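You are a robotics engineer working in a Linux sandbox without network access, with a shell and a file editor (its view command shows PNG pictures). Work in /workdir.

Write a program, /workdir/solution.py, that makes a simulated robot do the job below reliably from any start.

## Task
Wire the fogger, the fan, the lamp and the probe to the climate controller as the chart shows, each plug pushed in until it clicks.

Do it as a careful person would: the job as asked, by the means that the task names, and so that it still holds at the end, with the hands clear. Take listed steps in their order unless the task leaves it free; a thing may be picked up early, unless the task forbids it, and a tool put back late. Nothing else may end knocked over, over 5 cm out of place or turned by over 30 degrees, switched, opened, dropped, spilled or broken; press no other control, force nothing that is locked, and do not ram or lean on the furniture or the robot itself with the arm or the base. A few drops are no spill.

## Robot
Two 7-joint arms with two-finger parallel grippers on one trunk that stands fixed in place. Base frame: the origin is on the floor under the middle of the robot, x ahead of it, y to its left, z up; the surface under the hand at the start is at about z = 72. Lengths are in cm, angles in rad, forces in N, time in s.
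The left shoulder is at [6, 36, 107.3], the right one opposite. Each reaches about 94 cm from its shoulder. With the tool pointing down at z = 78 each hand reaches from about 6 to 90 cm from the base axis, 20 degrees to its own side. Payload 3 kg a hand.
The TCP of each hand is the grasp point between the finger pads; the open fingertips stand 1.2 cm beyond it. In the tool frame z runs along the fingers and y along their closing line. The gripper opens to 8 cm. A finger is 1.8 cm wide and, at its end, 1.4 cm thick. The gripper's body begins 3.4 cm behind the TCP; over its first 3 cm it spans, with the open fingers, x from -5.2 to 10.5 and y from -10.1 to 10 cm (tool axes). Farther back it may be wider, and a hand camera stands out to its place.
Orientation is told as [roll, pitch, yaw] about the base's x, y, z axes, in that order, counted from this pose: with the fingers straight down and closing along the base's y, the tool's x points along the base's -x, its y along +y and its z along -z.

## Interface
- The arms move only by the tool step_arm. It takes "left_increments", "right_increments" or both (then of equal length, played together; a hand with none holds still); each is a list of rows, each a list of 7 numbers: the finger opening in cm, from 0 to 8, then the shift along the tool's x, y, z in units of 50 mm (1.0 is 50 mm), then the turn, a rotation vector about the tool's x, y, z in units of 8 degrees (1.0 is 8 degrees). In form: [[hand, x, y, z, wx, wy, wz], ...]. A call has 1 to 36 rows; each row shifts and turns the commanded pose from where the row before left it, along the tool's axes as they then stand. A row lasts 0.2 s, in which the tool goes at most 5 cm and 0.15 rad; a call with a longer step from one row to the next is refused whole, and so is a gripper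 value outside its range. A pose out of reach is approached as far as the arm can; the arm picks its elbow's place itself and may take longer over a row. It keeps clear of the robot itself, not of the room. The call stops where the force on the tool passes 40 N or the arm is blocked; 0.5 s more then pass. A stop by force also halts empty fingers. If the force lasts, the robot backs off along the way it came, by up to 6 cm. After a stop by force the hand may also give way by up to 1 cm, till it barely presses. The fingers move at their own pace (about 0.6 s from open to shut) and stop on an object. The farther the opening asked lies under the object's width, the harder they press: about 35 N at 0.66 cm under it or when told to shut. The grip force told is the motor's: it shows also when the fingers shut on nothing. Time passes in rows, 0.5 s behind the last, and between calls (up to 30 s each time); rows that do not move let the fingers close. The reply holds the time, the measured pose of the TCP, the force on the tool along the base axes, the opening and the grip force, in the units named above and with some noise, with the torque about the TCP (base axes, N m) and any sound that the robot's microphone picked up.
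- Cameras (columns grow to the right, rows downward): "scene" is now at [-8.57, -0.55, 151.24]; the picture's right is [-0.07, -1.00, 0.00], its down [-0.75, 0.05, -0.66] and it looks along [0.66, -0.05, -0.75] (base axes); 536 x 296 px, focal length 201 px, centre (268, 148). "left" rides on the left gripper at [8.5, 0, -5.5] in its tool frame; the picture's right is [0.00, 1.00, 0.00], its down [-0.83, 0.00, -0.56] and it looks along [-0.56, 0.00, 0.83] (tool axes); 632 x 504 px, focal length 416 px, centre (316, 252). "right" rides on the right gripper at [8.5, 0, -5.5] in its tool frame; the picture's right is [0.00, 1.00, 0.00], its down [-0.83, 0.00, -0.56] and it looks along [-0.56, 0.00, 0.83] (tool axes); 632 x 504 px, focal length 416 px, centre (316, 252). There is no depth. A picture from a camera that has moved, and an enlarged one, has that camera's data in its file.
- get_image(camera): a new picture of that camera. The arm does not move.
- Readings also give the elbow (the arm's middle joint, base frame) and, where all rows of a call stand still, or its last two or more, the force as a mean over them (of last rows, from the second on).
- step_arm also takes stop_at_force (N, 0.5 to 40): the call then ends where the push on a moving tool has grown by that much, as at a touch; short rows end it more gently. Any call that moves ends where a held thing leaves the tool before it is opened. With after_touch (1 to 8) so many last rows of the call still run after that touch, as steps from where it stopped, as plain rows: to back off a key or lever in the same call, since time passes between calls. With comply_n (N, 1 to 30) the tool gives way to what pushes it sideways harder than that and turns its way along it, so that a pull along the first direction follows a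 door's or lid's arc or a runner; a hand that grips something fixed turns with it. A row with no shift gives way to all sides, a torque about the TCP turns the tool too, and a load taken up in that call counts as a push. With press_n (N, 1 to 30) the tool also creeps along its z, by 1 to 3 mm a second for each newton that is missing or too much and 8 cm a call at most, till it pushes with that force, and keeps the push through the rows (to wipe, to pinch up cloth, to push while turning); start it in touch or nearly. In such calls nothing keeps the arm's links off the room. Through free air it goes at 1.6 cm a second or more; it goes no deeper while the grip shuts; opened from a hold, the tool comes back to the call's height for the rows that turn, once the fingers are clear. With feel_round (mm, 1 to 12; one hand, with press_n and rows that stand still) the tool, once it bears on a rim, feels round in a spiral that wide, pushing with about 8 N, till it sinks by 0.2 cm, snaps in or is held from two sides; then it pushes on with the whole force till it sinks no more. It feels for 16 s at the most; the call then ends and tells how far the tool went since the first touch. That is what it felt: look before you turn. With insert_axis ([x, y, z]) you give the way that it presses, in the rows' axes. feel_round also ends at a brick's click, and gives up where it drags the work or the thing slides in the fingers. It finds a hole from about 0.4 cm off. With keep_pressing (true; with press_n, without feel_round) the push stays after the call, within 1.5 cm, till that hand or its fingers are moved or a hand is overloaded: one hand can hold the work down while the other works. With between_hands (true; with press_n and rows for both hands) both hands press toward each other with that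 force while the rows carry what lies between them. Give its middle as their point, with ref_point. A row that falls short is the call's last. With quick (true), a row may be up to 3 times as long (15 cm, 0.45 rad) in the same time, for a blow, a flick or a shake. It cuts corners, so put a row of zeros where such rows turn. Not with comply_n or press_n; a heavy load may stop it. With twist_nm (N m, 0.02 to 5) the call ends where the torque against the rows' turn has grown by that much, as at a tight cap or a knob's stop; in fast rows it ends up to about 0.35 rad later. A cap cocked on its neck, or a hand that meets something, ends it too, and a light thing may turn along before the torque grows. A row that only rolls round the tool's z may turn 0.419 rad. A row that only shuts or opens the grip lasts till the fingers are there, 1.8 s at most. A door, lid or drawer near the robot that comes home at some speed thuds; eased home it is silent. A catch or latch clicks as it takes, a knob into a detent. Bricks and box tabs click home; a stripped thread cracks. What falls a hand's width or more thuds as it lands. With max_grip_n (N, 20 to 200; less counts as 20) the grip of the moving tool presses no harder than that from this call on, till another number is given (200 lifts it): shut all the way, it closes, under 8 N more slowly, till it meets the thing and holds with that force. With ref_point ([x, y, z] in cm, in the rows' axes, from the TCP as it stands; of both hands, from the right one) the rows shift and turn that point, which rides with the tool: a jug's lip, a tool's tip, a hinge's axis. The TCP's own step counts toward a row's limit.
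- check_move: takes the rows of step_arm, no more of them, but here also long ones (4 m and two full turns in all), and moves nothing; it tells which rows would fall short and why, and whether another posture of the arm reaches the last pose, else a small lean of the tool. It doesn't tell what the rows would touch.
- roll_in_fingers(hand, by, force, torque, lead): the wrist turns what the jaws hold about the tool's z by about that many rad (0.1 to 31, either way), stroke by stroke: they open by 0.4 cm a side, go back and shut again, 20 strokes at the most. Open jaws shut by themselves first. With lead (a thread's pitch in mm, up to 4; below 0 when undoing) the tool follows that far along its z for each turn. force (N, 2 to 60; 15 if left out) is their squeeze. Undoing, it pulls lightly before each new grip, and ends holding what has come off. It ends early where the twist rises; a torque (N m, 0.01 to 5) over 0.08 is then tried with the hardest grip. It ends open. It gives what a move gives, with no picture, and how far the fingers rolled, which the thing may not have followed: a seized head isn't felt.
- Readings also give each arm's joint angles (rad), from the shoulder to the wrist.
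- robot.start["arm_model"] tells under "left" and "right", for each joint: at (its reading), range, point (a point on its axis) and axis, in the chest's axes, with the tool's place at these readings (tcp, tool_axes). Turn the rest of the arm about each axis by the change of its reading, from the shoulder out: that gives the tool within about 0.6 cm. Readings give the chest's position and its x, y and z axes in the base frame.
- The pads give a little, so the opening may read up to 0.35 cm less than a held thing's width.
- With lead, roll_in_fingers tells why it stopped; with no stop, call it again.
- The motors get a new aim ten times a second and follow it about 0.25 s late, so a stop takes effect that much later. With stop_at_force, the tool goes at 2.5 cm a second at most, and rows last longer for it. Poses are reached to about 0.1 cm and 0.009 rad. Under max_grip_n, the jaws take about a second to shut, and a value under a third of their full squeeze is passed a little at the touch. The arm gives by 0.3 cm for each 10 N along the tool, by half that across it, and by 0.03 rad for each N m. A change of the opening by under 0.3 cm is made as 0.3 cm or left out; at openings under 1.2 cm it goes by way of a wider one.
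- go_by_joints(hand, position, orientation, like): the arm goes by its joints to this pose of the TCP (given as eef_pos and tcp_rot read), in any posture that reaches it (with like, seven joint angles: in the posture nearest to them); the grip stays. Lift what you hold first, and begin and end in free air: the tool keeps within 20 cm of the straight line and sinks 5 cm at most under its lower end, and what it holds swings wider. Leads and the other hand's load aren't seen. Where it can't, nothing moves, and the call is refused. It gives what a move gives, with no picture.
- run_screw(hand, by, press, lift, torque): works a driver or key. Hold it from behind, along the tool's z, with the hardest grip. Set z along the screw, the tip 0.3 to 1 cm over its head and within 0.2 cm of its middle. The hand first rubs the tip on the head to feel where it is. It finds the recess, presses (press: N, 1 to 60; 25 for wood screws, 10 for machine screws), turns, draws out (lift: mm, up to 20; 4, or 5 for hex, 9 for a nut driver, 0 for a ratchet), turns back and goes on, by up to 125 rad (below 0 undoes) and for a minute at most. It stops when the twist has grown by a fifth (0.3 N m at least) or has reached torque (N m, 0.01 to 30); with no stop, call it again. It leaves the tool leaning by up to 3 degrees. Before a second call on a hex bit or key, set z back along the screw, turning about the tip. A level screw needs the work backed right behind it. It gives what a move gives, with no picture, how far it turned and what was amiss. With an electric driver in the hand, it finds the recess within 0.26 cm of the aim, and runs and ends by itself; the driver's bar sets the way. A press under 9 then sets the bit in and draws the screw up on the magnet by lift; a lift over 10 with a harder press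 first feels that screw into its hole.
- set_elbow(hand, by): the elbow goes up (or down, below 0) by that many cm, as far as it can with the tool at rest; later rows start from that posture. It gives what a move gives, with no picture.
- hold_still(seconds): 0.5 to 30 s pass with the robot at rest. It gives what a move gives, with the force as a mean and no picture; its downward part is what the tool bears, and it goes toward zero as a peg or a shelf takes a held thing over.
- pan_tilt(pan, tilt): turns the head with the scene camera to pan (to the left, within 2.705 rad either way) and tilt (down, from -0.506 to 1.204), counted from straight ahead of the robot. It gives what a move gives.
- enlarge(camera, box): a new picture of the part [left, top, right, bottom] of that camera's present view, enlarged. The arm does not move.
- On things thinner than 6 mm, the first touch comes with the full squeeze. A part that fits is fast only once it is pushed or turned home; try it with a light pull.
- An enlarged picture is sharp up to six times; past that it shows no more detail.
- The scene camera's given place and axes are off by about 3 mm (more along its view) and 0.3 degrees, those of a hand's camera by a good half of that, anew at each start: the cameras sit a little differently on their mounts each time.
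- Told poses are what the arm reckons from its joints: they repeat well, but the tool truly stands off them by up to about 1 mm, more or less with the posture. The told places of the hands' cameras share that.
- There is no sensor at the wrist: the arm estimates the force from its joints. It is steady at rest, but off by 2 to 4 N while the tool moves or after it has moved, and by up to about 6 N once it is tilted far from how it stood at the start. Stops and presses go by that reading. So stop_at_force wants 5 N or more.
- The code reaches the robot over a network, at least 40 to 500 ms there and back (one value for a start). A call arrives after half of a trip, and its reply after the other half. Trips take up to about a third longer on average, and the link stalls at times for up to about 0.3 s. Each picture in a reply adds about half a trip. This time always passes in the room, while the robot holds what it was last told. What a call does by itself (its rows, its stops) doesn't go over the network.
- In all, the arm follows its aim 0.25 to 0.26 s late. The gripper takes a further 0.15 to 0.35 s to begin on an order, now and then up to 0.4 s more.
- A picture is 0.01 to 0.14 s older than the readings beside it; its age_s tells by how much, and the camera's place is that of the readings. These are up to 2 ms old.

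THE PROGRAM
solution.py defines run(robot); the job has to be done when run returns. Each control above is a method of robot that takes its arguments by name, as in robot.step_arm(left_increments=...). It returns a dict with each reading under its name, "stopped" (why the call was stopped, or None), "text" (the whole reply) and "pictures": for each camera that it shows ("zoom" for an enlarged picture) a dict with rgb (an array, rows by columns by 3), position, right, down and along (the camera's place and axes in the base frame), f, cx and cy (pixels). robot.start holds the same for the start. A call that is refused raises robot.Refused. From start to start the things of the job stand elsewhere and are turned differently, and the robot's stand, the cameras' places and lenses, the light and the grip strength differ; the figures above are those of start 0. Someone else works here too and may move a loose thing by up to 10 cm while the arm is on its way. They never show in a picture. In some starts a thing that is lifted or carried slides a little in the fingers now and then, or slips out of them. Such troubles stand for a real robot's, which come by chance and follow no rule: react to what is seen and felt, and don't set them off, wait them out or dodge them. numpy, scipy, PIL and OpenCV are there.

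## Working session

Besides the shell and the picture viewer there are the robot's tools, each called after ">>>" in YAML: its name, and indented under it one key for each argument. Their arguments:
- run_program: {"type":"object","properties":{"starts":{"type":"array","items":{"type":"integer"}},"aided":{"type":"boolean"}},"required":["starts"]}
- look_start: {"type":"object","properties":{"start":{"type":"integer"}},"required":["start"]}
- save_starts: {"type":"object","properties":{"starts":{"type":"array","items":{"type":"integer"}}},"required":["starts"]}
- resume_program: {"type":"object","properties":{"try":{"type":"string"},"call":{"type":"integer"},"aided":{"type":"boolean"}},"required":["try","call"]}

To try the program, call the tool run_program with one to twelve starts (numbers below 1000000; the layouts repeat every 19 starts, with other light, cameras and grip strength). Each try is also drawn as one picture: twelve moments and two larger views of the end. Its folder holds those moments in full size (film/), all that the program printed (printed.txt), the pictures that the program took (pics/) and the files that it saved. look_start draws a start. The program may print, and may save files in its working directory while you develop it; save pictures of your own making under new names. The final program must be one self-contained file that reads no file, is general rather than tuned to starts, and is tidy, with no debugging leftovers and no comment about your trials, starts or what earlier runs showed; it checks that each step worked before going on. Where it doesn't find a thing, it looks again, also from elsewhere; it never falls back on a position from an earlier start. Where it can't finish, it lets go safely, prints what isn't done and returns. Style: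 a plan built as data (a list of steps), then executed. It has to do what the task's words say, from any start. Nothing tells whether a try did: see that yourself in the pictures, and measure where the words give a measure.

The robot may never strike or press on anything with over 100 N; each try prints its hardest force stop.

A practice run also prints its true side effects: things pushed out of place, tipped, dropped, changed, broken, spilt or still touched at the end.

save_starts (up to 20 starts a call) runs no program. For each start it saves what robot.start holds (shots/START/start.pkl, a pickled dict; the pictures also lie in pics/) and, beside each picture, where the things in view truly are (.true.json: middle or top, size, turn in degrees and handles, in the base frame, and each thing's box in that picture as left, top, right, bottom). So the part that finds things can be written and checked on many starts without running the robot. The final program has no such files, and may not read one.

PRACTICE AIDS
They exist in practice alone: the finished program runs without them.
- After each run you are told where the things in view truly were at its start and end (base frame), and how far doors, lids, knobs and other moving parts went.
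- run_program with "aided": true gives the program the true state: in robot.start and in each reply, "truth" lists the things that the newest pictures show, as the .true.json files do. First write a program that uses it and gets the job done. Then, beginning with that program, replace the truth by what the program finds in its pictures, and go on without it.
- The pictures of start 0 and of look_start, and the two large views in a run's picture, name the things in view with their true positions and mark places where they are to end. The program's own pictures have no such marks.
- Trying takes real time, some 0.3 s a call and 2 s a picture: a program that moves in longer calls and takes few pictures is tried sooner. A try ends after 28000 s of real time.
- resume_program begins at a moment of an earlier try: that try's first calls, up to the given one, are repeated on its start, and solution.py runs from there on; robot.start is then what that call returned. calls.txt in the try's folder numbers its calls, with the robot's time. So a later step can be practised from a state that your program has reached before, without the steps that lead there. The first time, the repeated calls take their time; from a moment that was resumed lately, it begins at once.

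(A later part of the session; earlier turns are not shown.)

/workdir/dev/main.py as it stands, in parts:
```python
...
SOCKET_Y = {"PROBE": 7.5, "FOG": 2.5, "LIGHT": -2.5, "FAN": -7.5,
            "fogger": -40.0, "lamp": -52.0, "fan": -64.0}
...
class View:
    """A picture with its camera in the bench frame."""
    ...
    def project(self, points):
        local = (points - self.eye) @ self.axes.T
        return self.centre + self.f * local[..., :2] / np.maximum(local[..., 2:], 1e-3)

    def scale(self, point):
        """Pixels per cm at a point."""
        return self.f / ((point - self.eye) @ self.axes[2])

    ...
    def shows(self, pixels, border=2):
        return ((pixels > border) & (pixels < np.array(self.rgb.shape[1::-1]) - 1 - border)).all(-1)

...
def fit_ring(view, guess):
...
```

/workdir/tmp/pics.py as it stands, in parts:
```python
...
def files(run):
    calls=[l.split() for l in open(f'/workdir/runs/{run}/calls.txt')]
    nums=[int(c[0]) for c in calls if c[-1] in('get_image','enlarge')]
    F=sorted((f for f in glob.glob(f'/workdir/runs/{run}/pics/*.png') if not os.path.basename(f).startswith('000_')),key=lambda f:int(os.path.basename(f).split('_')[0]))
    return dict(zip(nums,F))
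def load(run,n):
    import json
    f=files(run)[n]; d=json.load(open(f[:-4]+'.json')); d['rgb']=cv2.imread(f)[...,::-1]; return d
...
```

View /workdir/runs/018_start3002/film.png

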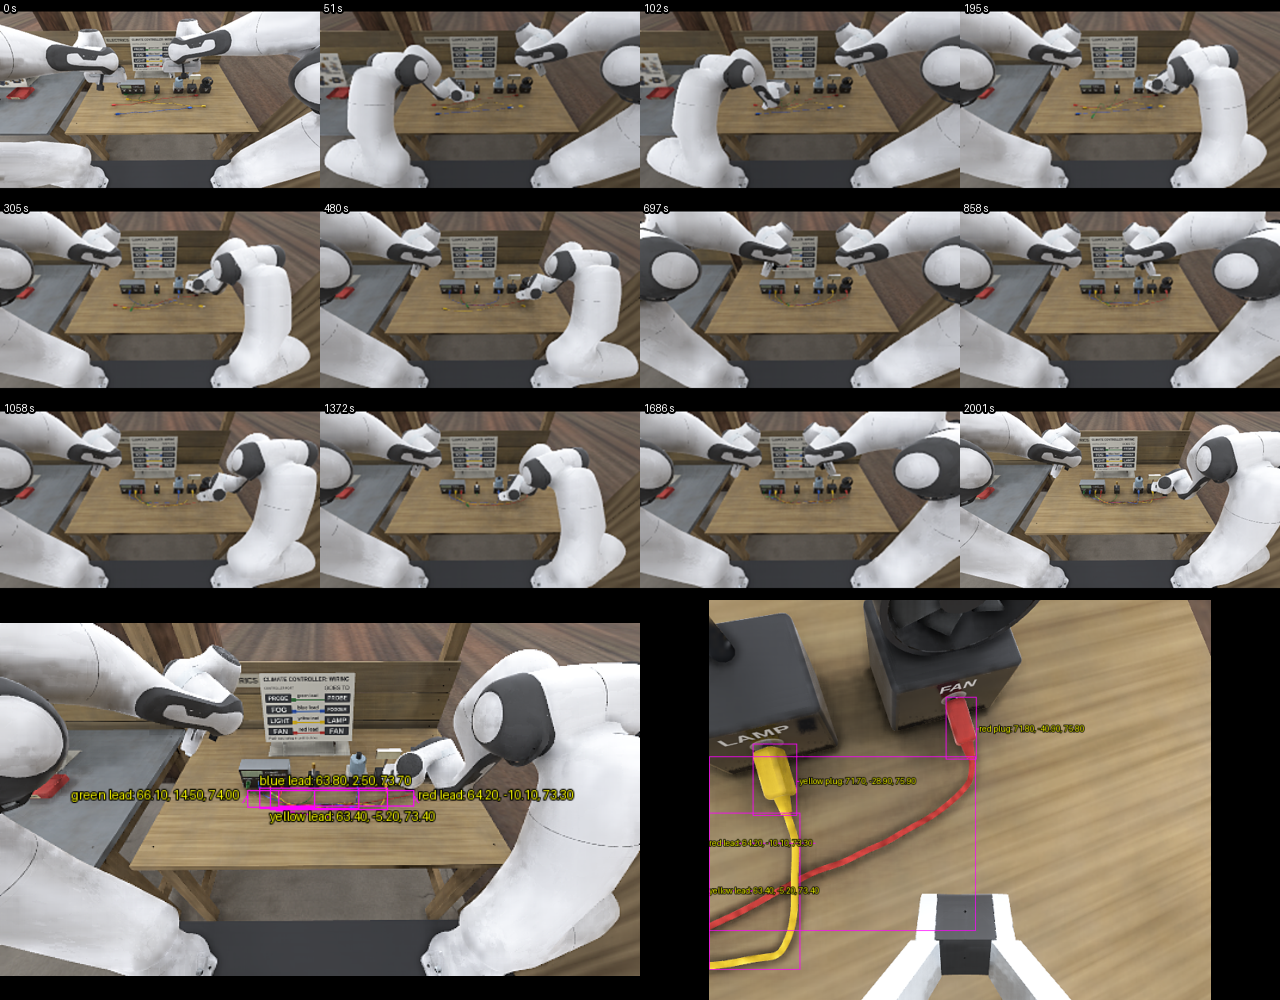

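```bash
cd /workdir && f=runs/018_start3002/trace.txt; awk '$1>=414 && $1<=436' $f | sed "s/ j \[[^]]*\]//; s/  */ /g" | cut -c1-200; echo ...; awk '$1>=553 && $1<=572' $f | sed "s/ j \[[^]]*\]//; s/  */ /g" | cut -c1-200; grep -A1 "fit_ring" $f | grep -- "->" ; grep -A3 "is_home" $f | grep -- "-> Plug" | head -12; python3 tmp/pics.py 018_start3002 416 419 422 561 562 563 566 567 570
```

```text
 414 590.6 . step r 10 [-16.94 -43.02 35.96 -89.96 -0.24 34.21] F [1.0, -1.5, -1.8] w 2.63 el 51 
 414 590.6 connect green/left
 414 590.6 try_connecting green/left
 414 590.6 survey left (0, 0, 0)
 415 592.3 . step r 4 [-17.08 -58.99 35.95 -89.9 0.19 33.98] F [1.5, -0.8, -1.6] w 2.63 el 46 
 416 593.7 . step l 4 [-17.05 -1.95 35.98 90.05 -0.19 33.92] F [0.6, -1.6, -0.6] w 7.96 el 113 
 417 593.7 . get_image {'camera': 'left'}
 417 593.7 plug_at_socket View green/left
 417 593.7 survey left (6, -6, -8)
 418 595.6 . step l 3 [-11.01 -8.01 28.08 90.18 0 33.8] F [0.6, -0.2, 0.3] w 7.96 el 109 
 419 595.6 . get_image {'camera': 'left'}
 419 595.6 Plug(green [-13.93 -13.37 0.7] [36.96 0 -0] q0.42) 
 419 595.6 plug_at_socket View green/left
 419 595.6 best_grasp green/left Plug(green [-13.93 -13.37 0.7] [36.96 0 -0] q0.42)
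 420 595.6 -> Grasp([-14.7 -13.95 1.98 36.96 0 45] open 2.5 straight True cost 1.5)
 420 595.6 pick green/left Plug(green [-13.93 -13.37 0.7] [36.96 0 -0] q0.42) Grasp([-14.7 -13.95 1.98 36.96 0 45] open 2.5 straight True cost 1.5)
 422 599.2 . step l 10 [-14.79 -13.84 8.9 36.53 0.32 44.98] F [0.6, -1.8, -1.9] w 2.54 el 105 
 423 599.2 . get_image {'camera': 'left'}
 423 599.2 !! the green plug for the PROBE socket is no longer where it was
 423 599.2 !! the green plug for the PROBE socket is no longer where it was
 423 599.2 recover left
 423 599.2 check_hold left
 423 599.2 back_off left
 423 599.2 lower left
 423 599.2 release left
 423 599.2 disengage left
 424 602.2 . step l 6 {'stop_at_force': 7} [-14.75 -13.81 14.06 36.75 0.36 45.04] F [-0.6, 0.0, -2.4] w 2.54 el 107 
 426 605.1 . step l 10 [-16.95 -1.97 35.94 90.1 0.14 33.58] F [0.7, 1.1, -1.3] w 2.54 el 113 
 426 605.1 escape left
 426 605.1 try_connecting green/left
 426 605.1 survey left (0, 0, 0)
 427 606.8 . step l 1 [-17.04 -1.99 36.02 90.02 -0.24 34.32] F [-1.2, 0.9, -1.8] w 7.97 el 113 
 428 606.8 . get_image {'camera': 'left'}
 428 606.8 plug_at_socket View green/left
 428 606.8 survey left (6, -6, -8)
 429 608.6 . step l 3 [-11.02 -8.12 27.96 90.02 -0.24 34.38] F [1.4, 0.5, -0.8] w 7.97 el 109 
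 430 608.6 . get_image {'camera': 'left'}
 430 608.6 Plug(green [-13.97 -13.45 0.7] [36.82 0 -0] q0.40) 
 430 608.6 plug_at_socket View green/left
 430 608.6 best_grasp green/left Plug(green [-13.97 -13.45 0.7] [36.82 0 -0] q0.40)
 431 608.6 -> Grasp([-14.74 -14.03 1.98 36.82 0 45] open 2.5 straight True cost 1.5)
 431 608.6 pick green/left Plug(green [-13.97 -13.45 0.7] [36.82 0 -0] q0.40) Grasp([-14.74 -14.03 1.98 36.82 0 45] open 2.5 straight True cost 1.5)
 433 612.2 . step l 10 [-14.89 -14.07 8.97 36.55 -0.12 44.4] F [0.5, -1.3, -0.1] w 2.54 el 105 
 434 612.2 . get_image {'camera': 'left'}
 434 612.2 !! the green plug for the PROBE socket is no longer where it was
 434 612.2 !! the green plug for the PROBE socket is no longer where it was
 434 612.2 recover left
 434 612.2 check_hold left
 434 612.2 back_off left
 434 612.2 lower left
 434 612.2 release left
 434 612.2 disengage left
 435 615.2 . step l 6 {'stop_at_force': 7} [-14.88 -14.01 14.08 36.55 -0.12 44.4] F [0.1, 1.0, -1.2] w 2.54 el 107 
...
 553 763.0 . step l 5 [-17.05 -2.04 35.9 90.29 0.33 33.98] F [0.4, -0.3, -2.5] w 7.96 el 113 
 553 763.0 escape left
 553 763.0 inspect
 553 763.0 check_sockets left
 554 764.3 . step l 3 [-8.96 -2.41 28.06 89.9 0 34.09] F [-1.0, 0.6, -0.5] w 7.96 el 109 
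 555 764.3 . get_image {'camera': 'left'}
 555 764.3 is_home blue/left View
 556 764.3 . enlarge {'camera': 'left', 'box': [352, 195, 463, 284]}
 556 764.3 plug_at_socket View blue/left
 556 764.3 -> Plug(blue [-1.66 2.76 4.26] [-0.4 -9.36 0.03] q0.79)
 556 764.3 -> True
 556 764.3 is_home red/left View
 557 764.3 . enlarge {'camera': 'left', 'box': [351, 320, 461, 408]}
 557 764.3 plug_at_socket View red/left
 557 764.3 -> Plug(red [-1.78 -7.24 4.27] [-1 -2.17 0.04] q0.94)
 557 764.3 -> True
 557 764.3 is_home yellow/left View
 558 764.3 . enlarge {'camera': 'left', 'box': [351, 256, 461, 345]}
 558 764.3 plug_at_socket View yellow/left
 558 764.3 -> Plug(yellow [-1.78 -2.28 4.39] [1.04 0.15 -0] q0.91)
 558 764.3 -> True
 558 764.3 check_sockets right
 559 767.9 . step l 5 [-16.93 13.96 35.95 89.78 0 34.09] F [1.3, 0.2, -2.4] w 7.96 el 117 
 560 770.1 . step r 4 [-8.96 -52.23 28.07 -90.07 -0.24 34.03] F [0.4, -0.4, -1.0] w 7.96 el 53 
 561 770.1 . get_image {'camera': 'right'}
 561 770.1 is_home blue/right View
 562 770.1 . enlarge {'camera': 'right', 'box': [176, 405, 283, 490]}
 562 770.1 plug_at_socket View blue/right
 562 770.1 -> False
 562 770.1 is_home red/right View
 563 770.1 . enlarge {'camera': 'right', 'box': [177, 108, 286, 194]}
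 563 770.1 plug_at_socket View red/right
 563 770.1 -> False
 563 770.1 is_home yellow/right View
 564 770.1 . enlarge {'camera': 'right', 'box': [176, 256, 284, 342]}
 564 770.1 plug_at_socket View yellow/right
 564 770.1 -> False
 565 772.3 . step r 2 [-12.03 -55.24 30.96 -89.91 0 33.92] F [-0.4, -0.2, -1.5] w 7.96 el 50 
 566 772.3 . get_image {'camera': 'right'}
 566 772.3 is_home blue/right View
 567 772.3 . enlarge {'camera': 'right', 'box': [150, 420, 255, 504]}
 567 772.3 plug_at_socket View blue/right
 567 772.3 -> False
 567 772.3 is_home red/right View
 568 772.3 . enlarge {'camera': 'right', 'box': [152, 150, 257, 234]}
 568 772.3 plug_at_socket View red/right
 568 772.3 -> False
 568 772.3 is_home yellow/right View
 569 772.3 . enlarge {'camera': 'right', 'box': [151, 286, 256, 370]}
 569 772.3 plug_at_socket View yellow/right
 569 772.3 -> False
 569 772.3 connect blue/left
 569 772.3 connect blue/right
 569 772.3 try_connecting blue/right
 569 772.3 survey right (0, 0, 0)
 570 775.8 . step r 4 [-16.91 -42.91 35.97 -90.35 0.19 34.03] F [1.5, -1.2, -1.7] w 7.96 el 52 
 571 775.8 . get_image {'camera': 'right'}
 571 775.8 Plug(blue [-0.9 -39 0.7] [-1.24 -0 0] q1.00) 
 571 775.8 Plug(red [-1.16 -64.82 0.7] [-1.38 -0 -0] q0.84) 
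 571 775.8 Plug(yellow [-1 -51.89 0.7] [1.93 0 0] q0.85) 
 571 775.8 plug_at_socket View blue/right
 571 775.8 best_grasp blue/right Plug(blue [-0.9 -39 0.7] [-1.24 -0 0] q1.00)
 571 775.8 rake blue/right Plug(blue [-0.9 -39 0.7] [-1.24 -0 0] q1.00)
 165  231.1         -> ([-0.2 2.56 4.26], 1.00)
 194  275.2         -> ([-0.39 -40.06 3.54], 1.00)
 276  387.1         -> ([-0.33 -7.31 4.28], 1.00)
 339  477.6         -> ([-0.64 -64.2 3.63], 1.00)
 375  525.7         -> ([-0.35 -2.27 4.39], 1.00)
 404  564.4         -> ([-0.51 -52.18 3.59], 1.00)
1162 1620.1           -> ([-0.12 7.62 4.17], 1.00)
 173  248.5             -> Plug(blue [-1.74 2.6 4.26] [-2.49 4.27 -0.11] q0.86)
 201  285.4             -> Plug(blue [-1.93 -40.07 3.54] [0.48 -0.27 0.03] q0.91)
 283  398.6             -> Plug(red [-1.87 -7.28 4.27] [-0.49 0.04 0.02] q0.99)
 348  489.5             -> Plug(red [-2.2 -64.11 3.63] [-0.33 -2.76 0.02] q0.88)
 382  535.8             -> Plug(yellow [-1.89 -2.26 4.39] [-0.59 0.75 0.02] q0.97)
 411  584.8             -> Plug(yellow [-2.07 -52.1 3.59] [-0.47 -2.56 0.02] q0.86)
 556  764.3         -> Plug(blue [-1.66 2.76 4.26] [-0.4 -9.36 0.03] q0.79)
 557  764.3         -> Plug(red [-1.78 -7.24 4.27] [-1 -2.17 0.04] q0.94)
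 558  764.3         -> Plug(yellow [-1.78 -2.28 4.39] [1.04 0.15 -0] q0.91)
1169 1630.6               -> Plug(green [-1.64 7.58 4.17] [-0.39 2.85 0.01] q0.86)
1176 1639.8         -> Plug(blue [-1.7 2.72 4.26] [0.75 12.22 0.07] q0.89)
1177 1639.8         -> Plug(red [-1.83 -7.23 4.27] [-1.86 -2.59 0.1] q0.91)
```

View /workdir/tmp/a.png

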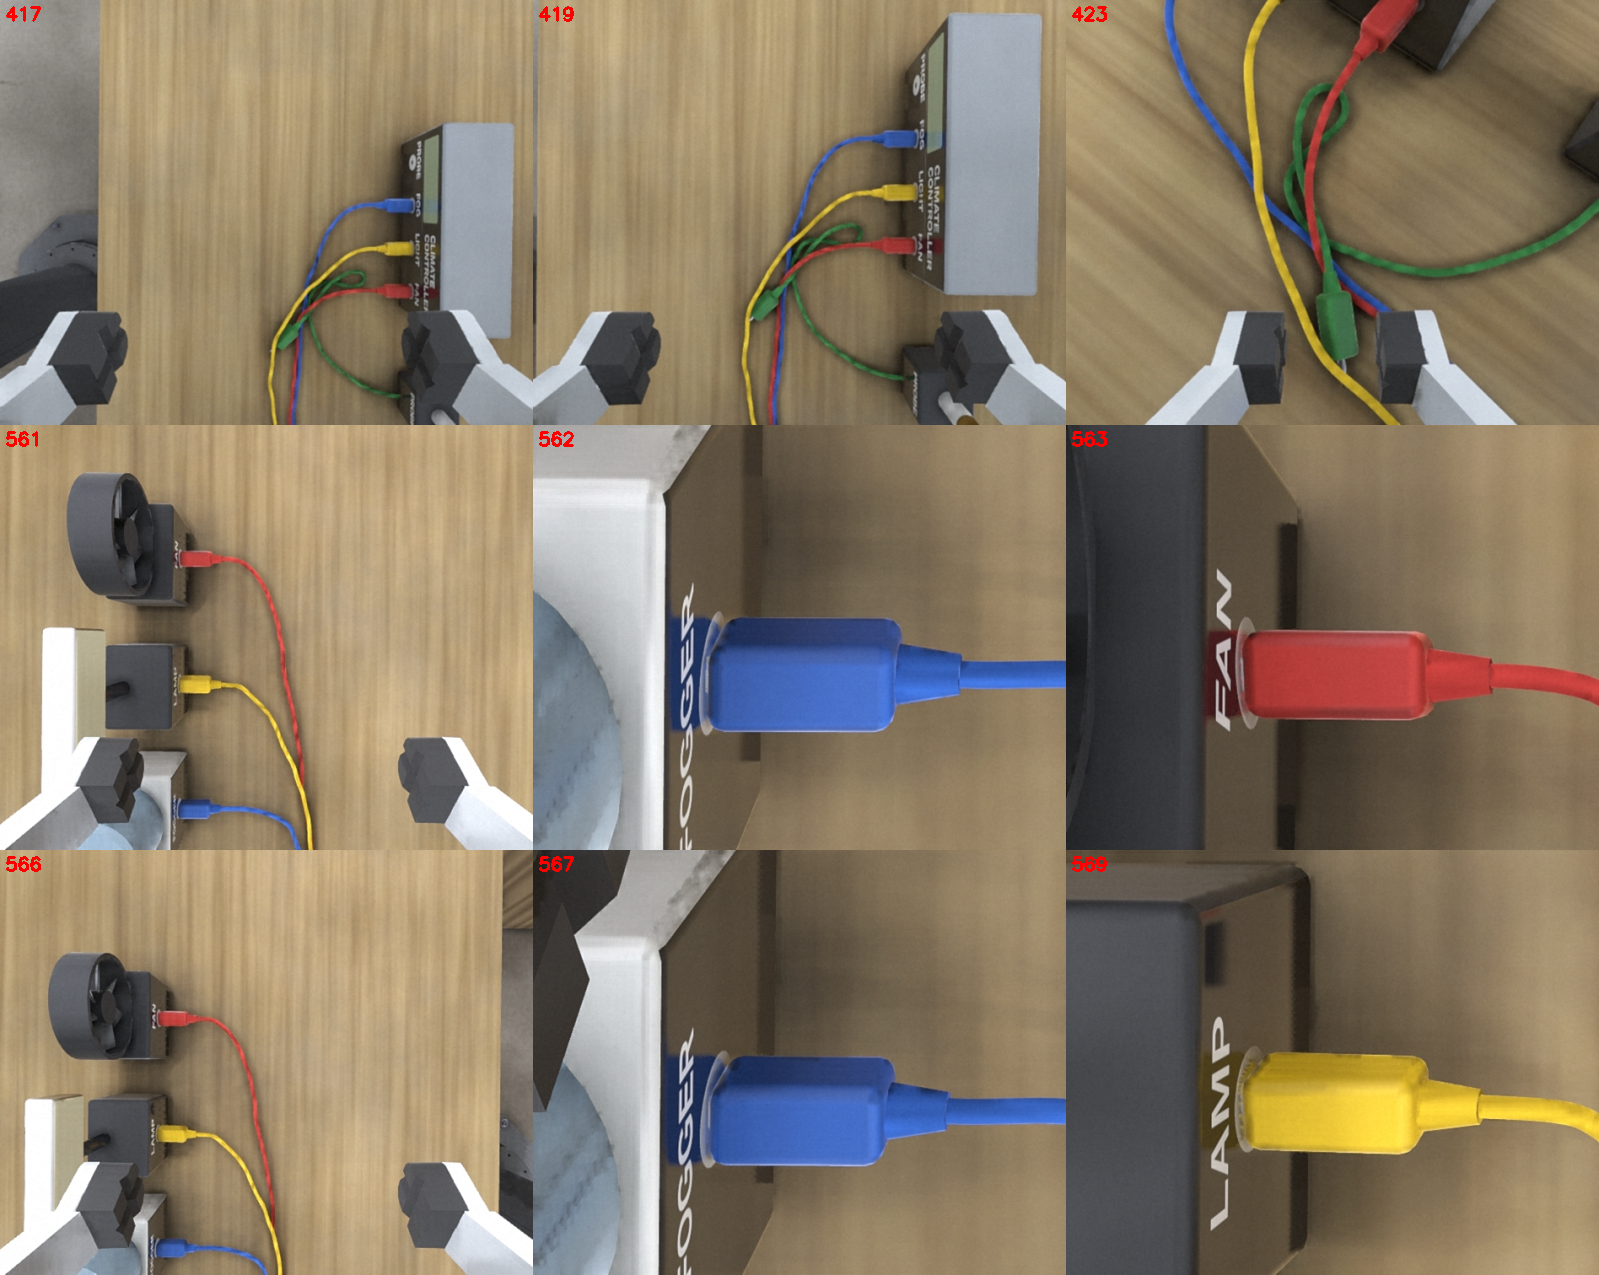

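```bash
cd /workdir && f=runs/018_start3002/trace.txt; awk '$1>=72 && $1<=130' $f | sed "s/ j \[[^]]*\]//; s/  */ /g" | cut -c1-190 | grep -v "get_image\|check_hold\|back_off\|lower \|release\|escape"; python3 tmp/pics.py 018_start3002 86 104 128 150 179 262 287 361 388
```

```text
 72 105.7 . enlarge {'camera': 'left', 'box': [183, 279, 452, 493]}
 72 105.7 held Plug(green [-10.26 5.87 5.47] [75.33 0 0] q0.64) rel Plug(green [1.11 0.08 -0.69] [-0.56 -0.2 -0.32] q0.64) 
 72 105.7 lead_across View Plug(green [-10.26 5.87 5.47] [75.33 0 0] q0.64) -1.10 0.45
 72 105.7 lay_down green/left Plug(green [-10.16 5.99 0.7] [90.47 -0 0] q0.97)
 73 105.7 carry green/left [-24.02 -3.55 5.58 146.34 0 45.32]
 75 113.7 . step l 11 {'stop_at_force': 10.0} [-23.99 -3.6 5.6 146.67 -0.12 45.09] F [1.3, 0.4, 0.0] w 1.33 el 109 
 76 114.9 . step l 3 [-24.06 -3.5 2.75 146 -0.16 45.21] F [1.0, -1.1, 1.8] w 1.33 el 109 
 77 116.2 . step l 3 {'stop_at_force': 6} [-23.98 -3.56 1.67 146.63 0.12 45.61] F [0.6, -0.3, 2.9] w 1.33 el 109 
 78 117.5 . step l 2 [-24 -3.59 1.67 146.63 0.12 45.61] F [0.6, -0.2, 2.6] w 2.63 el 109 
 79 119.2 . step l 5 [-23.99 -3.57 9.01 146.67 0.16 45.49] F [-1.2, 1.7, -0.2] w 2.63 el 109 
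 81 122.2 . step l 11 [-16.96 -1.93 36.01 89.6 -0.1 33.8] F [0.4, 1.2, -1.3] w 2.63 el 113 
 81 122.2 move_next_out left 
 81 122.2 survey left
 82 123.6 . step l 1 [-17.05 -1.99 35.97 90.41 0.43 33.92] F [0.6, 0.3, -0.3] w 7.99 el 113 
 83 123.6 Plug(blue [-22.81 9.72 0.7] [95.18 -0 0] q1.00) 
 83 123.6 Plug(red [-13.68 13.56 0.7] [80.4 0 0] q1.00) 
 83 123.6 Plug(green [-25.18 -2.54 0.7] [156.07 0 -0] q1.00) 
 83 123.6 Plug(yellow [-16.9 5.34 0.7] [84.78 0 0] q0.93) 
 83 123.6 make_room right
 83 123.6 move_next_out right 
 83 123.6 survey right
 84 126.6 . step l 4 [-16.87 13.88 36.03 89.69 -0.38 34.32] F [1.5, 0.0, -1.4] w 7.99 el 116 
 85 128.1 . step r 4 [-16.97 -42.97 36.05 -90.08 0 34.21] F [1.0, -1.5, -1.2] w 7.99 el 51 
 86 128.1 Plug(blue [-17.42 -47.02 0.7] [-85.21 -0 0] q1.00) 
 86 128.1 Plug(red [-3.53 -55.17 0.7] [-80.33 0 -0] q0.96) 
 86 128.1 Plug(yellow [-15.86 -56.58 0.7] [-101.15 0 0] q1.00) 
 86 128.1 best_grasp red/right Plug(red [-3.53 -55.17 0.7] [-80.33 0 -0] q0.96)
 87 128.1 -> Grasp([-3.72 -55.08 1.6 -25.33 0 45] open 5.6 straight False cost 7.7)
 87 128.1 rake red/right Plug(red [-3.53 -55.17 0.7] [-80.33 0 -0] q0.96)
 90 131.6 . step r 8 [-11.34 -47.63 22.33 -49.69 -6.65 38.52] F [0.9, -1.1, -3.0] w 0.0 el 51 
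 91 133.8 . step r 8 [-5.41 -52.54 8.9 -10.07 -13.6 43.93] F [2.0, -1.5, -2.6] w 0.0 el 50 
 92 134.9 . step r 2 [-4.17 -53.67 5.46 -0.14 -14.94 45.36] F [0.5, -0.8, -0.6] w 0.0 el 49 
 93 136.4 . step r 4 {'stop_at_force': 6} [-2.51 -53.69 5.3 -0.26 -14.89 45.22] F [0.1, -0.4, -1.8] w 0.0 el 49 
 94 137.8 . step r 1 {'stop_at_force': 6} [-2.15 -53.7 5.46 0.38 -14.98 44.7] F [1.0, -0.5, -2.1] w 0.0 el 49 ommanded pose now lies on the row's line, as far along as the tool got
 95 139.0 . step r 4 {'stop_at_force': 5} [-2.16 -53.7 5.06 0.38 -14.98 44.7] F [2.0, -0.9, -1.3] w 0.0 el 49 ommanded pose now lies on the row's line, as far along as the tool got
 96 140.5 . step r 4 {'stop_at_force': 10.0} [-4.12 -53.76 5.03 0.38 -14.98 44.7] F [2.6, -1.6, -2.3] w 0.0 el 49 
 97 142.0 . step r 4 {'stop_at_force': 10.0} [-6.1 -53.69 5.11 0.39 -14.91 44.8] F [2.3, -0.4, -1.5] w 0.0 el 49 
 98 143.3 . step r 3 [-6.18 -53.65 8.95 0.32 -14.98 44.7] F [1.9, -1.3, -1.5] w 0.0 el 49 
 100 145.0 . step r 4 [-8.58 -51.28 14.97 -19.96 -11.7 42.57] F [1.5, -2.5, -2.5] w 0.0 el 51 
 101 147.2 . step r 8 [-13.37 -46.49 27 -59.87 -5.15 37.48] F [1.1, -0.6, -0.2] w 0.0 el 51 
 102 149.1 . step r 6 [-17 -43.06 35.96 -90.23 -0.14 33.92] F [1.6, -1.7, -2.2] w 0.0 el 51 
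 102 149.1 -> True
 102 149.1 move_next_out right 
 102 149.1 survey right
 103 150.5 . step r 1 [-17.02 -42.95 35.99 -89.69 0.24 33.98] F [1.0, -1.8, -1.1] w 7.97 el 51 
 104 150.5 Plug(blue [-17.43 -47.01 0.7] [-84.63 -0 0] q1.00) 
 104 150.5 Plug(red [-3.53 -55.18 0.7] [-81.99 0 -0] q1.00) 
 104 150.5 Plug(yellow [-15.87 -56.57 0.7] [-101.78 -0 0] q1.00) 
 104 150.5 best_grasp red/right Plug(red [-3.53 -55.18 0.7] [-81.99 0 -0] q1.00)
 105 150.5 -> Grasp([-3.73 -55.12 1.6 -16.99 0 45] open 6.4 straight False cost 8.3)
 105 150.5 rake red/right Plug(red [-3.53 -55.18 0.7] [-81.99 0 -0] q1.00)
 108 153.9 . step r 8 [-11.31 -47.79 22.44 -49.68 -6.48 38.91] F [1.6, -1.3, -1.6] w 0.0 el 51 
 109 156.1 . step r 8 [-5.52 -52.47 8.77 -10.07 -13.42 43.76] F [1.3, -0.8, -2.3] w 0.0 el 51 
 110 157.4 . step r 2 [-4.16 -53.73 5.41 -0.32 -14.76 44.88] F [1.8, -1.5, -1.6] w 0.0 el 50 
 111 158.9 . step r 4 {'stop_at_force': 6} [-2.55 -53.69 5.36 0.07 -15.28 44.9] F [1.0, -1.2, -2.1] w 0.0 el 50 
 112 160.1 . step r 1 {'stop_at_force': 6} [-2.14 -53.7 5.5 0.11 -14.73 45] F [-0.2, -0.9, -2.0] w 0.0 el 50 ommanded pose now lies on the row's line, as far along as the tool got
 113 161.6 . step r 4 {'stop_at_force': 5} [-2.17 -53.71 3.68 0.11 -14.73 45] F [0.9, -1.1, -1.2] w 0.0 el 49 
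 114 162.7 . step r 3 {'stop_at_force': 5} [-2.16 -53.71 3.68 0.12 -15.14 44.92] F [1.7, -1.2, -2.1] w 0.0 el 50 ommanded pose now lies on the row's line, as far along as the tool got
 115 164.1 . step r 4 {'stop_at_force': 10.0} [-4.09 -53.64 3.69 0.21 -15.06 44.9] F [1.4, -1.2, -0.6] w 0.0 el 49 
 116 165.6 . step r 4 {'stop_at_force': 10.0} [-6.08 -53.72 3.67 0.21 -15.06 44.9] F [0.5, -2.2, -2.8] w 0.0 el 49 
 117 167.1 . step r 4 [-6.17 -53.74 8.95 0.11 -15.07 44.84] F [1.3, -1.9, -0.8] w 0.0 el 49 
 119 168.8 . step r 4 [-8.63 -51.25 14.94 -20.15 -12.1 42.76] F [2.8, -1.3, -2.3] w 0.0 el 51 
 120 171.0 . step r 8 [-13.43 -46.66 27.03 -59.85 -4.6 37.44] F [-0.3, -1.0, -2.2] w 0.0 el 51 
 121 172.9 . step r 6 [-16.93 -42.89 35.97 -90.31 0 34.09] F [0.6, -1.1, -1.5] w 0.0 el 51 
 121 172.9 -> True
 121 172.9 move_next_out right 
 121 172.9 survey right
 122 174.3 . step r 1 [-16.95 -43.02 35.97 -89.97 -0.09 34.21] F [0.4, -0.4, -1.5] w 7.96 el 51 
 123 174.3 Plug(blue [-17.44 -47 0.7] [-84.96 0 -0] q1.00) 
 123 174.3 Plug(red [-3.55 -55.16 0.7] [-81.24 0 -0] q0.80) 
 123 174.3 Plug(yellow [-15.89 -56.55 0.7] [-101.48 -0 0] q1.00) 
 123 174.3 best_grasp red/right Plug(red [-3.55 -55.16 0.7] [-81.24 0 -0] q0.80)
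 124 174.3 -> Grasp([-3.74 -55.06 1.6 -26.24 0 45] open 5.6 straight False cost 7.7)
 124 174.3 pick red/right Plug(red [-3.55 -55.16 0.7] [-81.24 0 -0] q0.80) Grasp([-3.74 -55.06 1.6 -26.24 0 45] open 5.6 straight False cost 7.7)
 126 177.5 . step r 8 [-8.21 -50.99 17.71 -47.28 0 41.31] F [-0.2, 0.3, -0.5] w 5.56 el 52 
 127 179.0 . step r 4 [-3.73 -55 8.66 -26.23 0.08 44.86] F [1.4, 0.1, -0.7] w 5.56 el 52 
 128 179.0 lead_across View Plug(red [-3.49 -55.62 0.7] [-81.04 -0 -0] q0.87) -2.65 0.45
 129 180.9 . step r 8 {'stop_at_force': 6} [-3.69 -55.2 7.42 -26.3 0.12 44.92] F [3.3, -1.4, -0.5] w 5.56 el 52 ommanded pose now lies on the row's line, as far along as the tool got
 129 180.9 !! the fingers met something beside the red plug for the fan socket
 129 180.9 !! the fingers met something beside the red plug for the fan socket
 129 180.9 recover right
 129 180.9 disengage right
 130 184.3 . step r 7 {'stop_at_force': 7} [-3.72 -55.18 13.9 -26.31 0 44.81] F [0.9, -1.2, -2.0] w 5.56 el 51 
```

View /workdir/tmp/a.png

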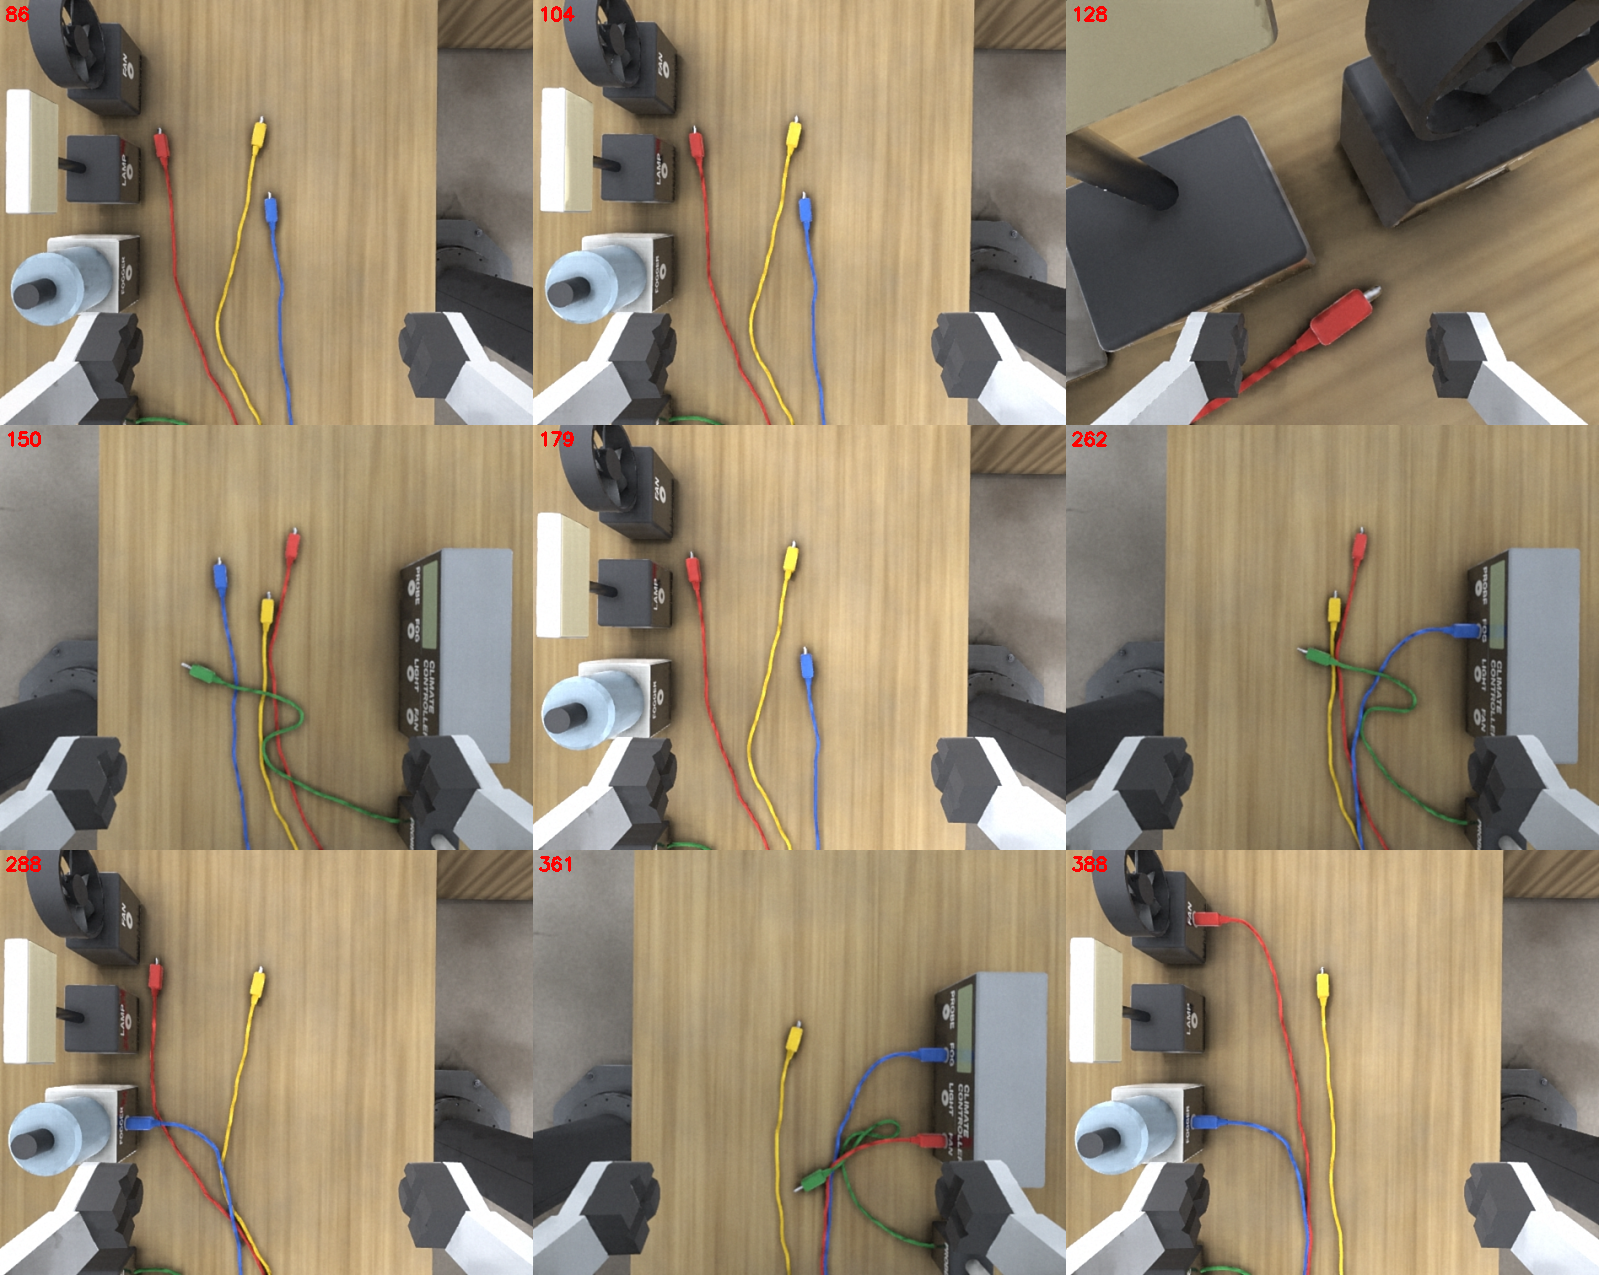

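```bash
cd /workdir
for d in runs/01[5-8]_start*; do echo "$(basename $d) $(grep 'bench \[' $d/trace.txt | sed 's/.*bench//') | $(grep -A1 'fit_ring' $d/trace.txt | grep -- '->' | sed 's/.*(\[//; s/\].*//' | head -4 | tr '\n' ';')"; done; cat runs/018_start3002/pics/*_zoom.json | head -c 700; echo; ls runs/018_start3002/pics | head -30 | tr '\n' ' '; head -20 runs/018_start3002/calls.txt
```

```text
015_start10  [63.86 12.71 72] [-0.4 0 -0] | -0.5 2.74 4.15;-0.02 -39.68 3.54;-0.4 -7.26 4.07;0.15 -63.56 3.53;
015_start12  [63.55 12.95 72] [-0.09 0 -0] | 0.24 2.53 3.96;0.2 -40.11 3.57;0.28 -7.51 3.84;0.24 -63.97 3.61;
015_start13  [63.28 17.95 72] [0.09 0 -0] | 0.43 2.44 3.87;-0.13 -39.86 3.92;0.44 -7.56 3.82;-0.1 -63.82 3.96;
015_start5  [68.8 27.91 72] [-0.31 0 -0] | -0.65 2.61 3.95;0.07 -39.79 4.09;-0.55 -7.37 3.92;0.2 -63.81 4.08;
015_start7  [73.24 13.06 72] [0.63 0 -0] | 0.46 2.65 3.34;0.4 2.67 3.41;-0.08 -40.02 3.95;0.33 -7.34 3.36;
015_start9  [63.65 27.8 72] [-0.53 0 -0] | 0.03 2.87 3.59;0.54 -40.01 3.85;0.19 -7.26 3.43;0.78 -64.05 3.88;
016_start1000  [63.4 13.16 72] [0.07 0 -0] | 0.19 2.18 3.81;-0.07 -40.22 3.74;0.17 -7.83 3.82;-0.07 -64.14 3.72;
016_start1001  [63.13 17.82 72] [0.37 0 -0] | 0.43 2.78 3.76;0.18 -39.53 3.94;0.41 -7.24 3.73;0.06 -63.5 3.93;
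016_start20  [63.49 22.95 72] [-0.28 0 -0] | -0 2.37 3.98;0.09 -39.84 4.22;0.09 -7.64 3.91;0.2 -63.82 4.16;
016_start22  [68.63 23.26 72] [-0.68 0 -0] | -0.24 2.05 3.75;0.5 -40.19 3.8;-0.11 -8.05 3.77;0.8 -64.2 3.81;
016_start27  [63.41 13 72] [-0.31 0 -0] | -0 2.26 4.1;0.3 -39.77 4.02;0.01 -7.74 4.11;0.44 -63.74 4.15;
016_start34  [63.56 22.82 72] [-0.21 0 -0] | 0.21 2.64 4.06;-0.2 -39.61 4.28;0.31 -7.37 3.88;-0.03 -63.53 4.22;
016_start35  [68.45 28 72] [-0.41 0 -0] | 0.08 2.39 3.96;0.41 -39.99 4.26;0.19 -7.62 3.87;0.6 -63.94 4.25;
016_start37  [68.64 13.06 72] [-0.48 0 -0] | -0.08 2.57 4.11;0.52 -40.51 3.72;0.53 -40.47 3.75;0.02 -7.43 4.08;
017_start2001  [63.4 23 72] [0.31 0 -0] | 0.21 2.56 4.03;0.15 -39.95 4.04;0.14 -7.42 4.01;-0.01 -63.96 4.08;
017_start2002  [73.28 13 72] [0.7 0 -0] | 0.66 2.55 3.89;-0.22 -40.32 3.79;0.56 -7.45 3.83;-0.51 -64.27 3.79;
017_start2003  [63.58 12.91 72] [-0.12 0 -0] | 0.04 2.46 3.73;-0.15 -40.08 3.86;0.06 -7.53 3.69;-0.1 -63.98 3.93;
017_start2004  [63.69 27.73 72] [-0.04 0 -0] | 0.04 3.09 3.64;-0.16 -39.65 3.99;0.02 -7.02 3.59;-0.1 -63.71 3.85;
018_start3002  [73.59 22.95 72] [0.61 0 -0] | -0.2 2.56 4.26;-0.39 -40.06 3.54;-0.33 -7.31 4.28;-0.64 -64.2 3.63;
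018_start3003  [63.51 23.1 72] [-0.06 0 -0] | -0.13 2.33 3.87;0.11 -40.02 3.86;-0.11 -7.69 3.87;0.18 -64.07 3.86;
018_start3004  [68.64 17.9 72] [0.06 0 -0] | 0.04 2.72 3.95;-0.22 -40.11 3.94;0.05 -7.32 3.94;-0.3 -64.07 4.01;
018_start3005  [68.77 23.1 72] [-0.54 0 -0] | -0.44 2.45 4.14;0.44 -40.25 4.12;-0.3 -7.51 4;0.69 -64.23 4.09;
018_start3006  [68.76 7.62 72] [-0.27 0 -0] | -0.43 2.64 4.55;-0.15 -39.77 3.84;-0.35 -7.34 4.49;0.02 -63.72 3.9;
018_start3007  [68.62 28.38 72] [-0.18 0 -0] | -0.27 2.1 3.95;0.2 -40.6 3.84;-0.2 -7.89 4;0.27 -64.62 3.92;
018_start3008  [63.56 23.15 72] [0.67 0 -0] | -0.16 2.29 3.92;-0.58 -39.99 3.8;-0.28 -7.75 3.95;-0.91 -64.06 3.79;
018_start3009  [73.42 12.91 72] [0.35 0 -0] | 0.1 2.59 4.07;0.04 -39.65 3.66;0.03 -7.39 4.02;-0.07 -63.58 3.6;
018_start3010  [63.56 13.08 72] [0.38 0 -0] | -0.27 2.41 3.72;-0.34 -39.98 3.52;-0.32 -7.58 3.77;-0.51 -63.87 3.51;
018_start3011  [63.62 28.14 72] [0.12 0 -0] | -0.12 2.49 4.03;-0.07 -40.41 3.63;-0.1 -7.5 4.02;-0.11 -64.54 3.63;
{"position": [67.79, 28.28, 88.09], "right": [0.5954, -0.8034, -0.0054], "down": [-0.7896, -0.5838, -0.1888], "along": [0.1486, 0.1167, -0.982], "f": 966.9, "cx": 306.7, "cy": -81.3, "age_s": 0.04}{"position": [71.82, 29.55, 88.0], "right": [0.3344, -0.9424, -0.0062], "down": [-0.9271, -0.3277, -0.1822], "along": [0.1697, 0.0667, -0.9833], "f": 958.1, "cx": 302.2, "cy": -75.9, "age_s": 0.05}{"position": [63.6, 29.75, 88.15], "right": [0.9725, -0.2332, -0.0043], "down": [-0.2296, -0.954, -0.1929], "along": [0.0409, 0.1886, -0.9812], "f": 978.1, "cx": 312.5, "cy": -62.8, "age_s": 0.046}{"position": [53.05, 7.77, 86.2], "right": [-0.3138, 0.9495, 0.0027], "down": [0.9207, 0.3036, 0.2451], "alon
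000_left.json 000_left.png 000_right.json 000_right.png 000_scene.json 000_scene.png 002_left.json 002_left.png 004_right.json 004_right.png 014_left.json 014_left.png 019_left.json 019_left.png 024_left.json 024_left.png 025_zoom.json 025_zoom.png 038_left.json 038_left.png 054_left.json 054_left.png 059_left.json 059_left.png 064_left.json 064_left.png 065_zoom.json 065_zoom.png 077_left.json 077_left.png 1 1.4 s step_arm
2 1.6 s get_image
3 3.8 s step_arm
4 4.0 s get_image
5 4.3 s check_move
6 8.2 s step_arm
7 9.9 s step_arm
8 10.1 s check_move
9 13.9 s step_arm
10 15.6 s step_arm
11 17.3 s step_arm
12 17.5 s get_image
13 18.2 s check_move
14 18.4 s check_move
15 21.1 s step_arm
16 21.3 s get_image
17 24.9 s step_arm
18 26.4 s step_arm
19 28.9 s step_arm
20 29.0 s get_image
```

```bash
cd /workdir && cat > tmp/ba0.py <<'E'
"""collect ring observations (true bench frame) from the pictures of earlier runs"""
import sys,glob,os,re,pickle,json
sys.path[:0]=['/workdir/dev','/workdir/tmp']
import numpy as np, cv2, main_v4 as M, pics
from multiprocessing import Pool
def one(d):
    run=os.path.basename(d)
    tr=open(d+'/trace.txt').read()
    m=re.search(r'bench \[(\S+) (\S+) 72\] \[(\S+)',tr); ox,oy,h=map(float,m.groups())
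    origin=np.array([round((ox-3.5)/5)*5+3.5,round((oy-3)/5)*5+3,72.]); axes=np.eye(3)
    F=pics.files(run); obs=[]
    first=[int(l.split()[0]) for l in tr.splitlines() if 'feel_round' in l]
    for n,f in F.items():
        if n>first[3]: break
        if 'zoom' in f: continue
        hand=f.split('_')[-1][:-4]
        p=pics.load(run,n); v=M.View(p,origin,axes)
        for name,y in M.SOCKET_Y.items():
            g=np.array([0,y,4.])
            if (y<-20)!=(hand=='right'): continue
            if not v.shows(v.project(g),25) or v.scale(g)<0 or v.eye[0]>-3: continue
            ring,q=M.fit_ring(v,g)
            if q>0.8: obs.append(dict(n=n,hand=hand,y=y,ring=ring,q=q,eye=v.eye,axes=v.axes,f=v.f,c=v.centre,px=v.project(ring)))
    return run,(np.array([ox,oy,h]),origin,obs)
if __name__=='__main__':
    ds=sorted(glob.glob('/workdir/runs/01[5-8]_start*'))
    with Pool(4) as P: R=dict(P.map(one,ds))
    pickle.dump(R,open('/workdir/tmp/ba.pkl','wb'))
    for o in R['018_start3002'][2][:60]: print(o['n'],o['hand'],o['y'],np.round(o['ring']-[0,o['y'],4],2),round(o['q'],2),np.round(o['eye'],0))
E
nproc; time python3 tmp/ba0.py
```

```text
2
2 left 7.5 [-0.8  -0.14  0.67] 1.0 [-33.   1.  30.]
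2 left 2.5 [-0.84 -0.08  0.69] 1.0 [-33.   1.  30.]
2 left -2.5 [-0.97  0.02  0.79] 1.0 [-33.   1.  30.]
2 left -7.5 [-0.89  0.09  0.73] 1.0 [-33.   1.  30.]
4 right -40.0 [0.29 0.07 0.29] 1.0 [-33. -53.  30.]
4 right -52.0 [0.32 0.2  0.26] 1.0 [-33. -53.  30.]
4 right -64.0 [0.4  0.28 0.19] 1.0 [-33. -53.  30.]
12 left 7.5 [-0.15  0.23  0.55] 1.0 [-17.   2.  45.]
12 left 2.5 [-0.24  0.25  0.78] 0.99 [-17.   2.  45.]
12 left -2.5 [-0.26  0.3   0.78] 1.0 [-17.   2.  45.]
12 left -7.5 [-0.17  0.29  0.56] 1.0 [-17.   2.  45.]
16 left 7.5 [-0.17  0.07  0.39] 1.0 [-5.  6. 18.]
16 left 2.5 [-0.21  0.08  0.46] 1.0 [-5.  6. 18.]
16 left -2.5 [-0.32  0.27  0.76] 1.0 [-5.  6. 18.]
20 left 7.5 [-0.14  0.08  0.35] 1.0 [-6.  5. 16.]
20 left 2.5 [-0.17  0.08  0.41] 1.0 [-6.  5. 16.]
32 left 7.5 [-0.07  0.23  0.42] 1.0 [-17.   2.  45.]
32 left 2.5 [-0.14  0.23  0.58] 1.0 [-17.   2.  45.]
32 left -2.5 [-0.25  0.29  0.83] 1.0 [-17.   2.  45.]
32 left -7.5 [-0.15  0.28  0.57] 1.0 [-17.   2.  45.]
44 left 7.5 [-0.09  0.23  0.46] 1.0 [-17.   2.  45.]
44 left 2.5 [-0.16  0.22  0.63] 1.0 [-17.   2.  45.]
44 left -2.5 [-0.25  0.27  0.82] 1.0 [-17.   2.  45.]
44 left -7.5 [-0.21  0.3   0.71] 1.0 [-17.   2.  45.]
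63 left 7.5 [-0.1   0.25  0.48] 1.0 [-17.   2.  45.]
63 left 2.5 [-0.2   0.24  0.71] 1.0 [-17.   2.  45.]
63 left -2.5 [-0.22  0.29  0.74] 1.0 [-17.   2.  45.]
63 left -7.5 [-0.14  0.28  0.53] 1.0 [-17.   2.  45.]
67 left 7.5 [-0.1   0.04  0.36] 1.0 [-10.   7.  19.]
83 left 7.5 [-0.08  0.23  0.43] 1.0 [-17.   2.  45.]
83 left 2.5 [-0.15  0.22  0.58] 1.0 [-17.   2.  45.]
83 left -2.5 [-0.24  0.27  0.79] 1.0 [-17.   2.  45.]
83 left -7.5 [-0.2   0.29  0.67] 1.0 [-17.   2.  45.]
86 right -40.0 [-0.19  0.23  0.27] 1.0 [-16. -47.  45.]
86 right -52.0 [-0.04  0.35 -0.1 ] 1.0 [-16. -47.  45.]
86 right -64.0 [-0.21  0.6   0.31] 1.0 [-16. -47.  45.]
104 right -40.0 [-0.19  0.24  0.28] 1.0 [-16. -47.  45.]
104 right -52.0 [-0.06  0.37 -0.05] 1.0 [-16. -47.  45.]
104 right -64.0 [-0.2  0.6  0.3] 1.0 [-16. -47.  45.]
123 right -40.0 [-0.15  0.27  0.12] 1.0 [-16. -47.  45.]
123 right -52.0 [-0.09  0.37 -0.05] 1.0 [-16. -47.  45.]
123 right -64.0 [-0.05  0.43 -0.17] 1.0 [-16. -47.  45.]
135 right -40.0 [-0.19  0.25  0.28] 1.0 [-16. -47.  46.]
135 right -52.0 [-0.07  0.38 -0.05] 1.0 [-16. -47.  46.]
135 right -64.0 [-0.2   0.6   0.29] 1.0 [-16. -47.  46.]
147 right -40.0 [-0.15  0.25  0.12] 1.0 [-16. -47.  45.]
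147 right -52.0 [-0.14  0.36  0.08] 1.0 [-16. -47.  45.]
147 right -64.0 [-0.16  0.51  0.12] 1.0 [-16. -47.  45.]
150 left 7.5 [-0.13  0.22  0.6 ] 1.0 [-17.   2.  45.]
150 left 2.5 [-0.19  0.23  0.71] 1.0 [-17.   2.  45.]
150 left -2.5 [-0.24  0.29  0.81] 1.0 [-17.   2.  45.]
150 left -7.5 [-0.12  0.26  0.52] 1.0 [-17.   2.  45.]
164 left 7.5 [-0.19 -0.01  0.42] 1.0 [-5. -0. 16.]
164 left 2.5 [-0.2  -0.01  0.43] 1.0 [-5. -0. 16.]
164 left -2.5 [-0.23  0.03  0.47] 1.0 [-5. -0. 16.]
172 left 7.5 [-0.15  0.    0.35] 1.0 [-4. -0. 21.]
172 left -2.5 [-0.19 -0.01  0.46] 1.0 [-4. -0. 21.]
179 right -40.0 [-0.15  0.25  0.13] 1.0 [-16. -47.  45.]
179 right -52.0 [-0.14  0.37  0.11] 1.0 [-16. -47.  45.]
179 right -64.0 [-0.16  0.51  0.11] 1.0 [-16. -47.  45.]
real	1m8.302s
user	2m1.779s
sys	0m8.551s
```

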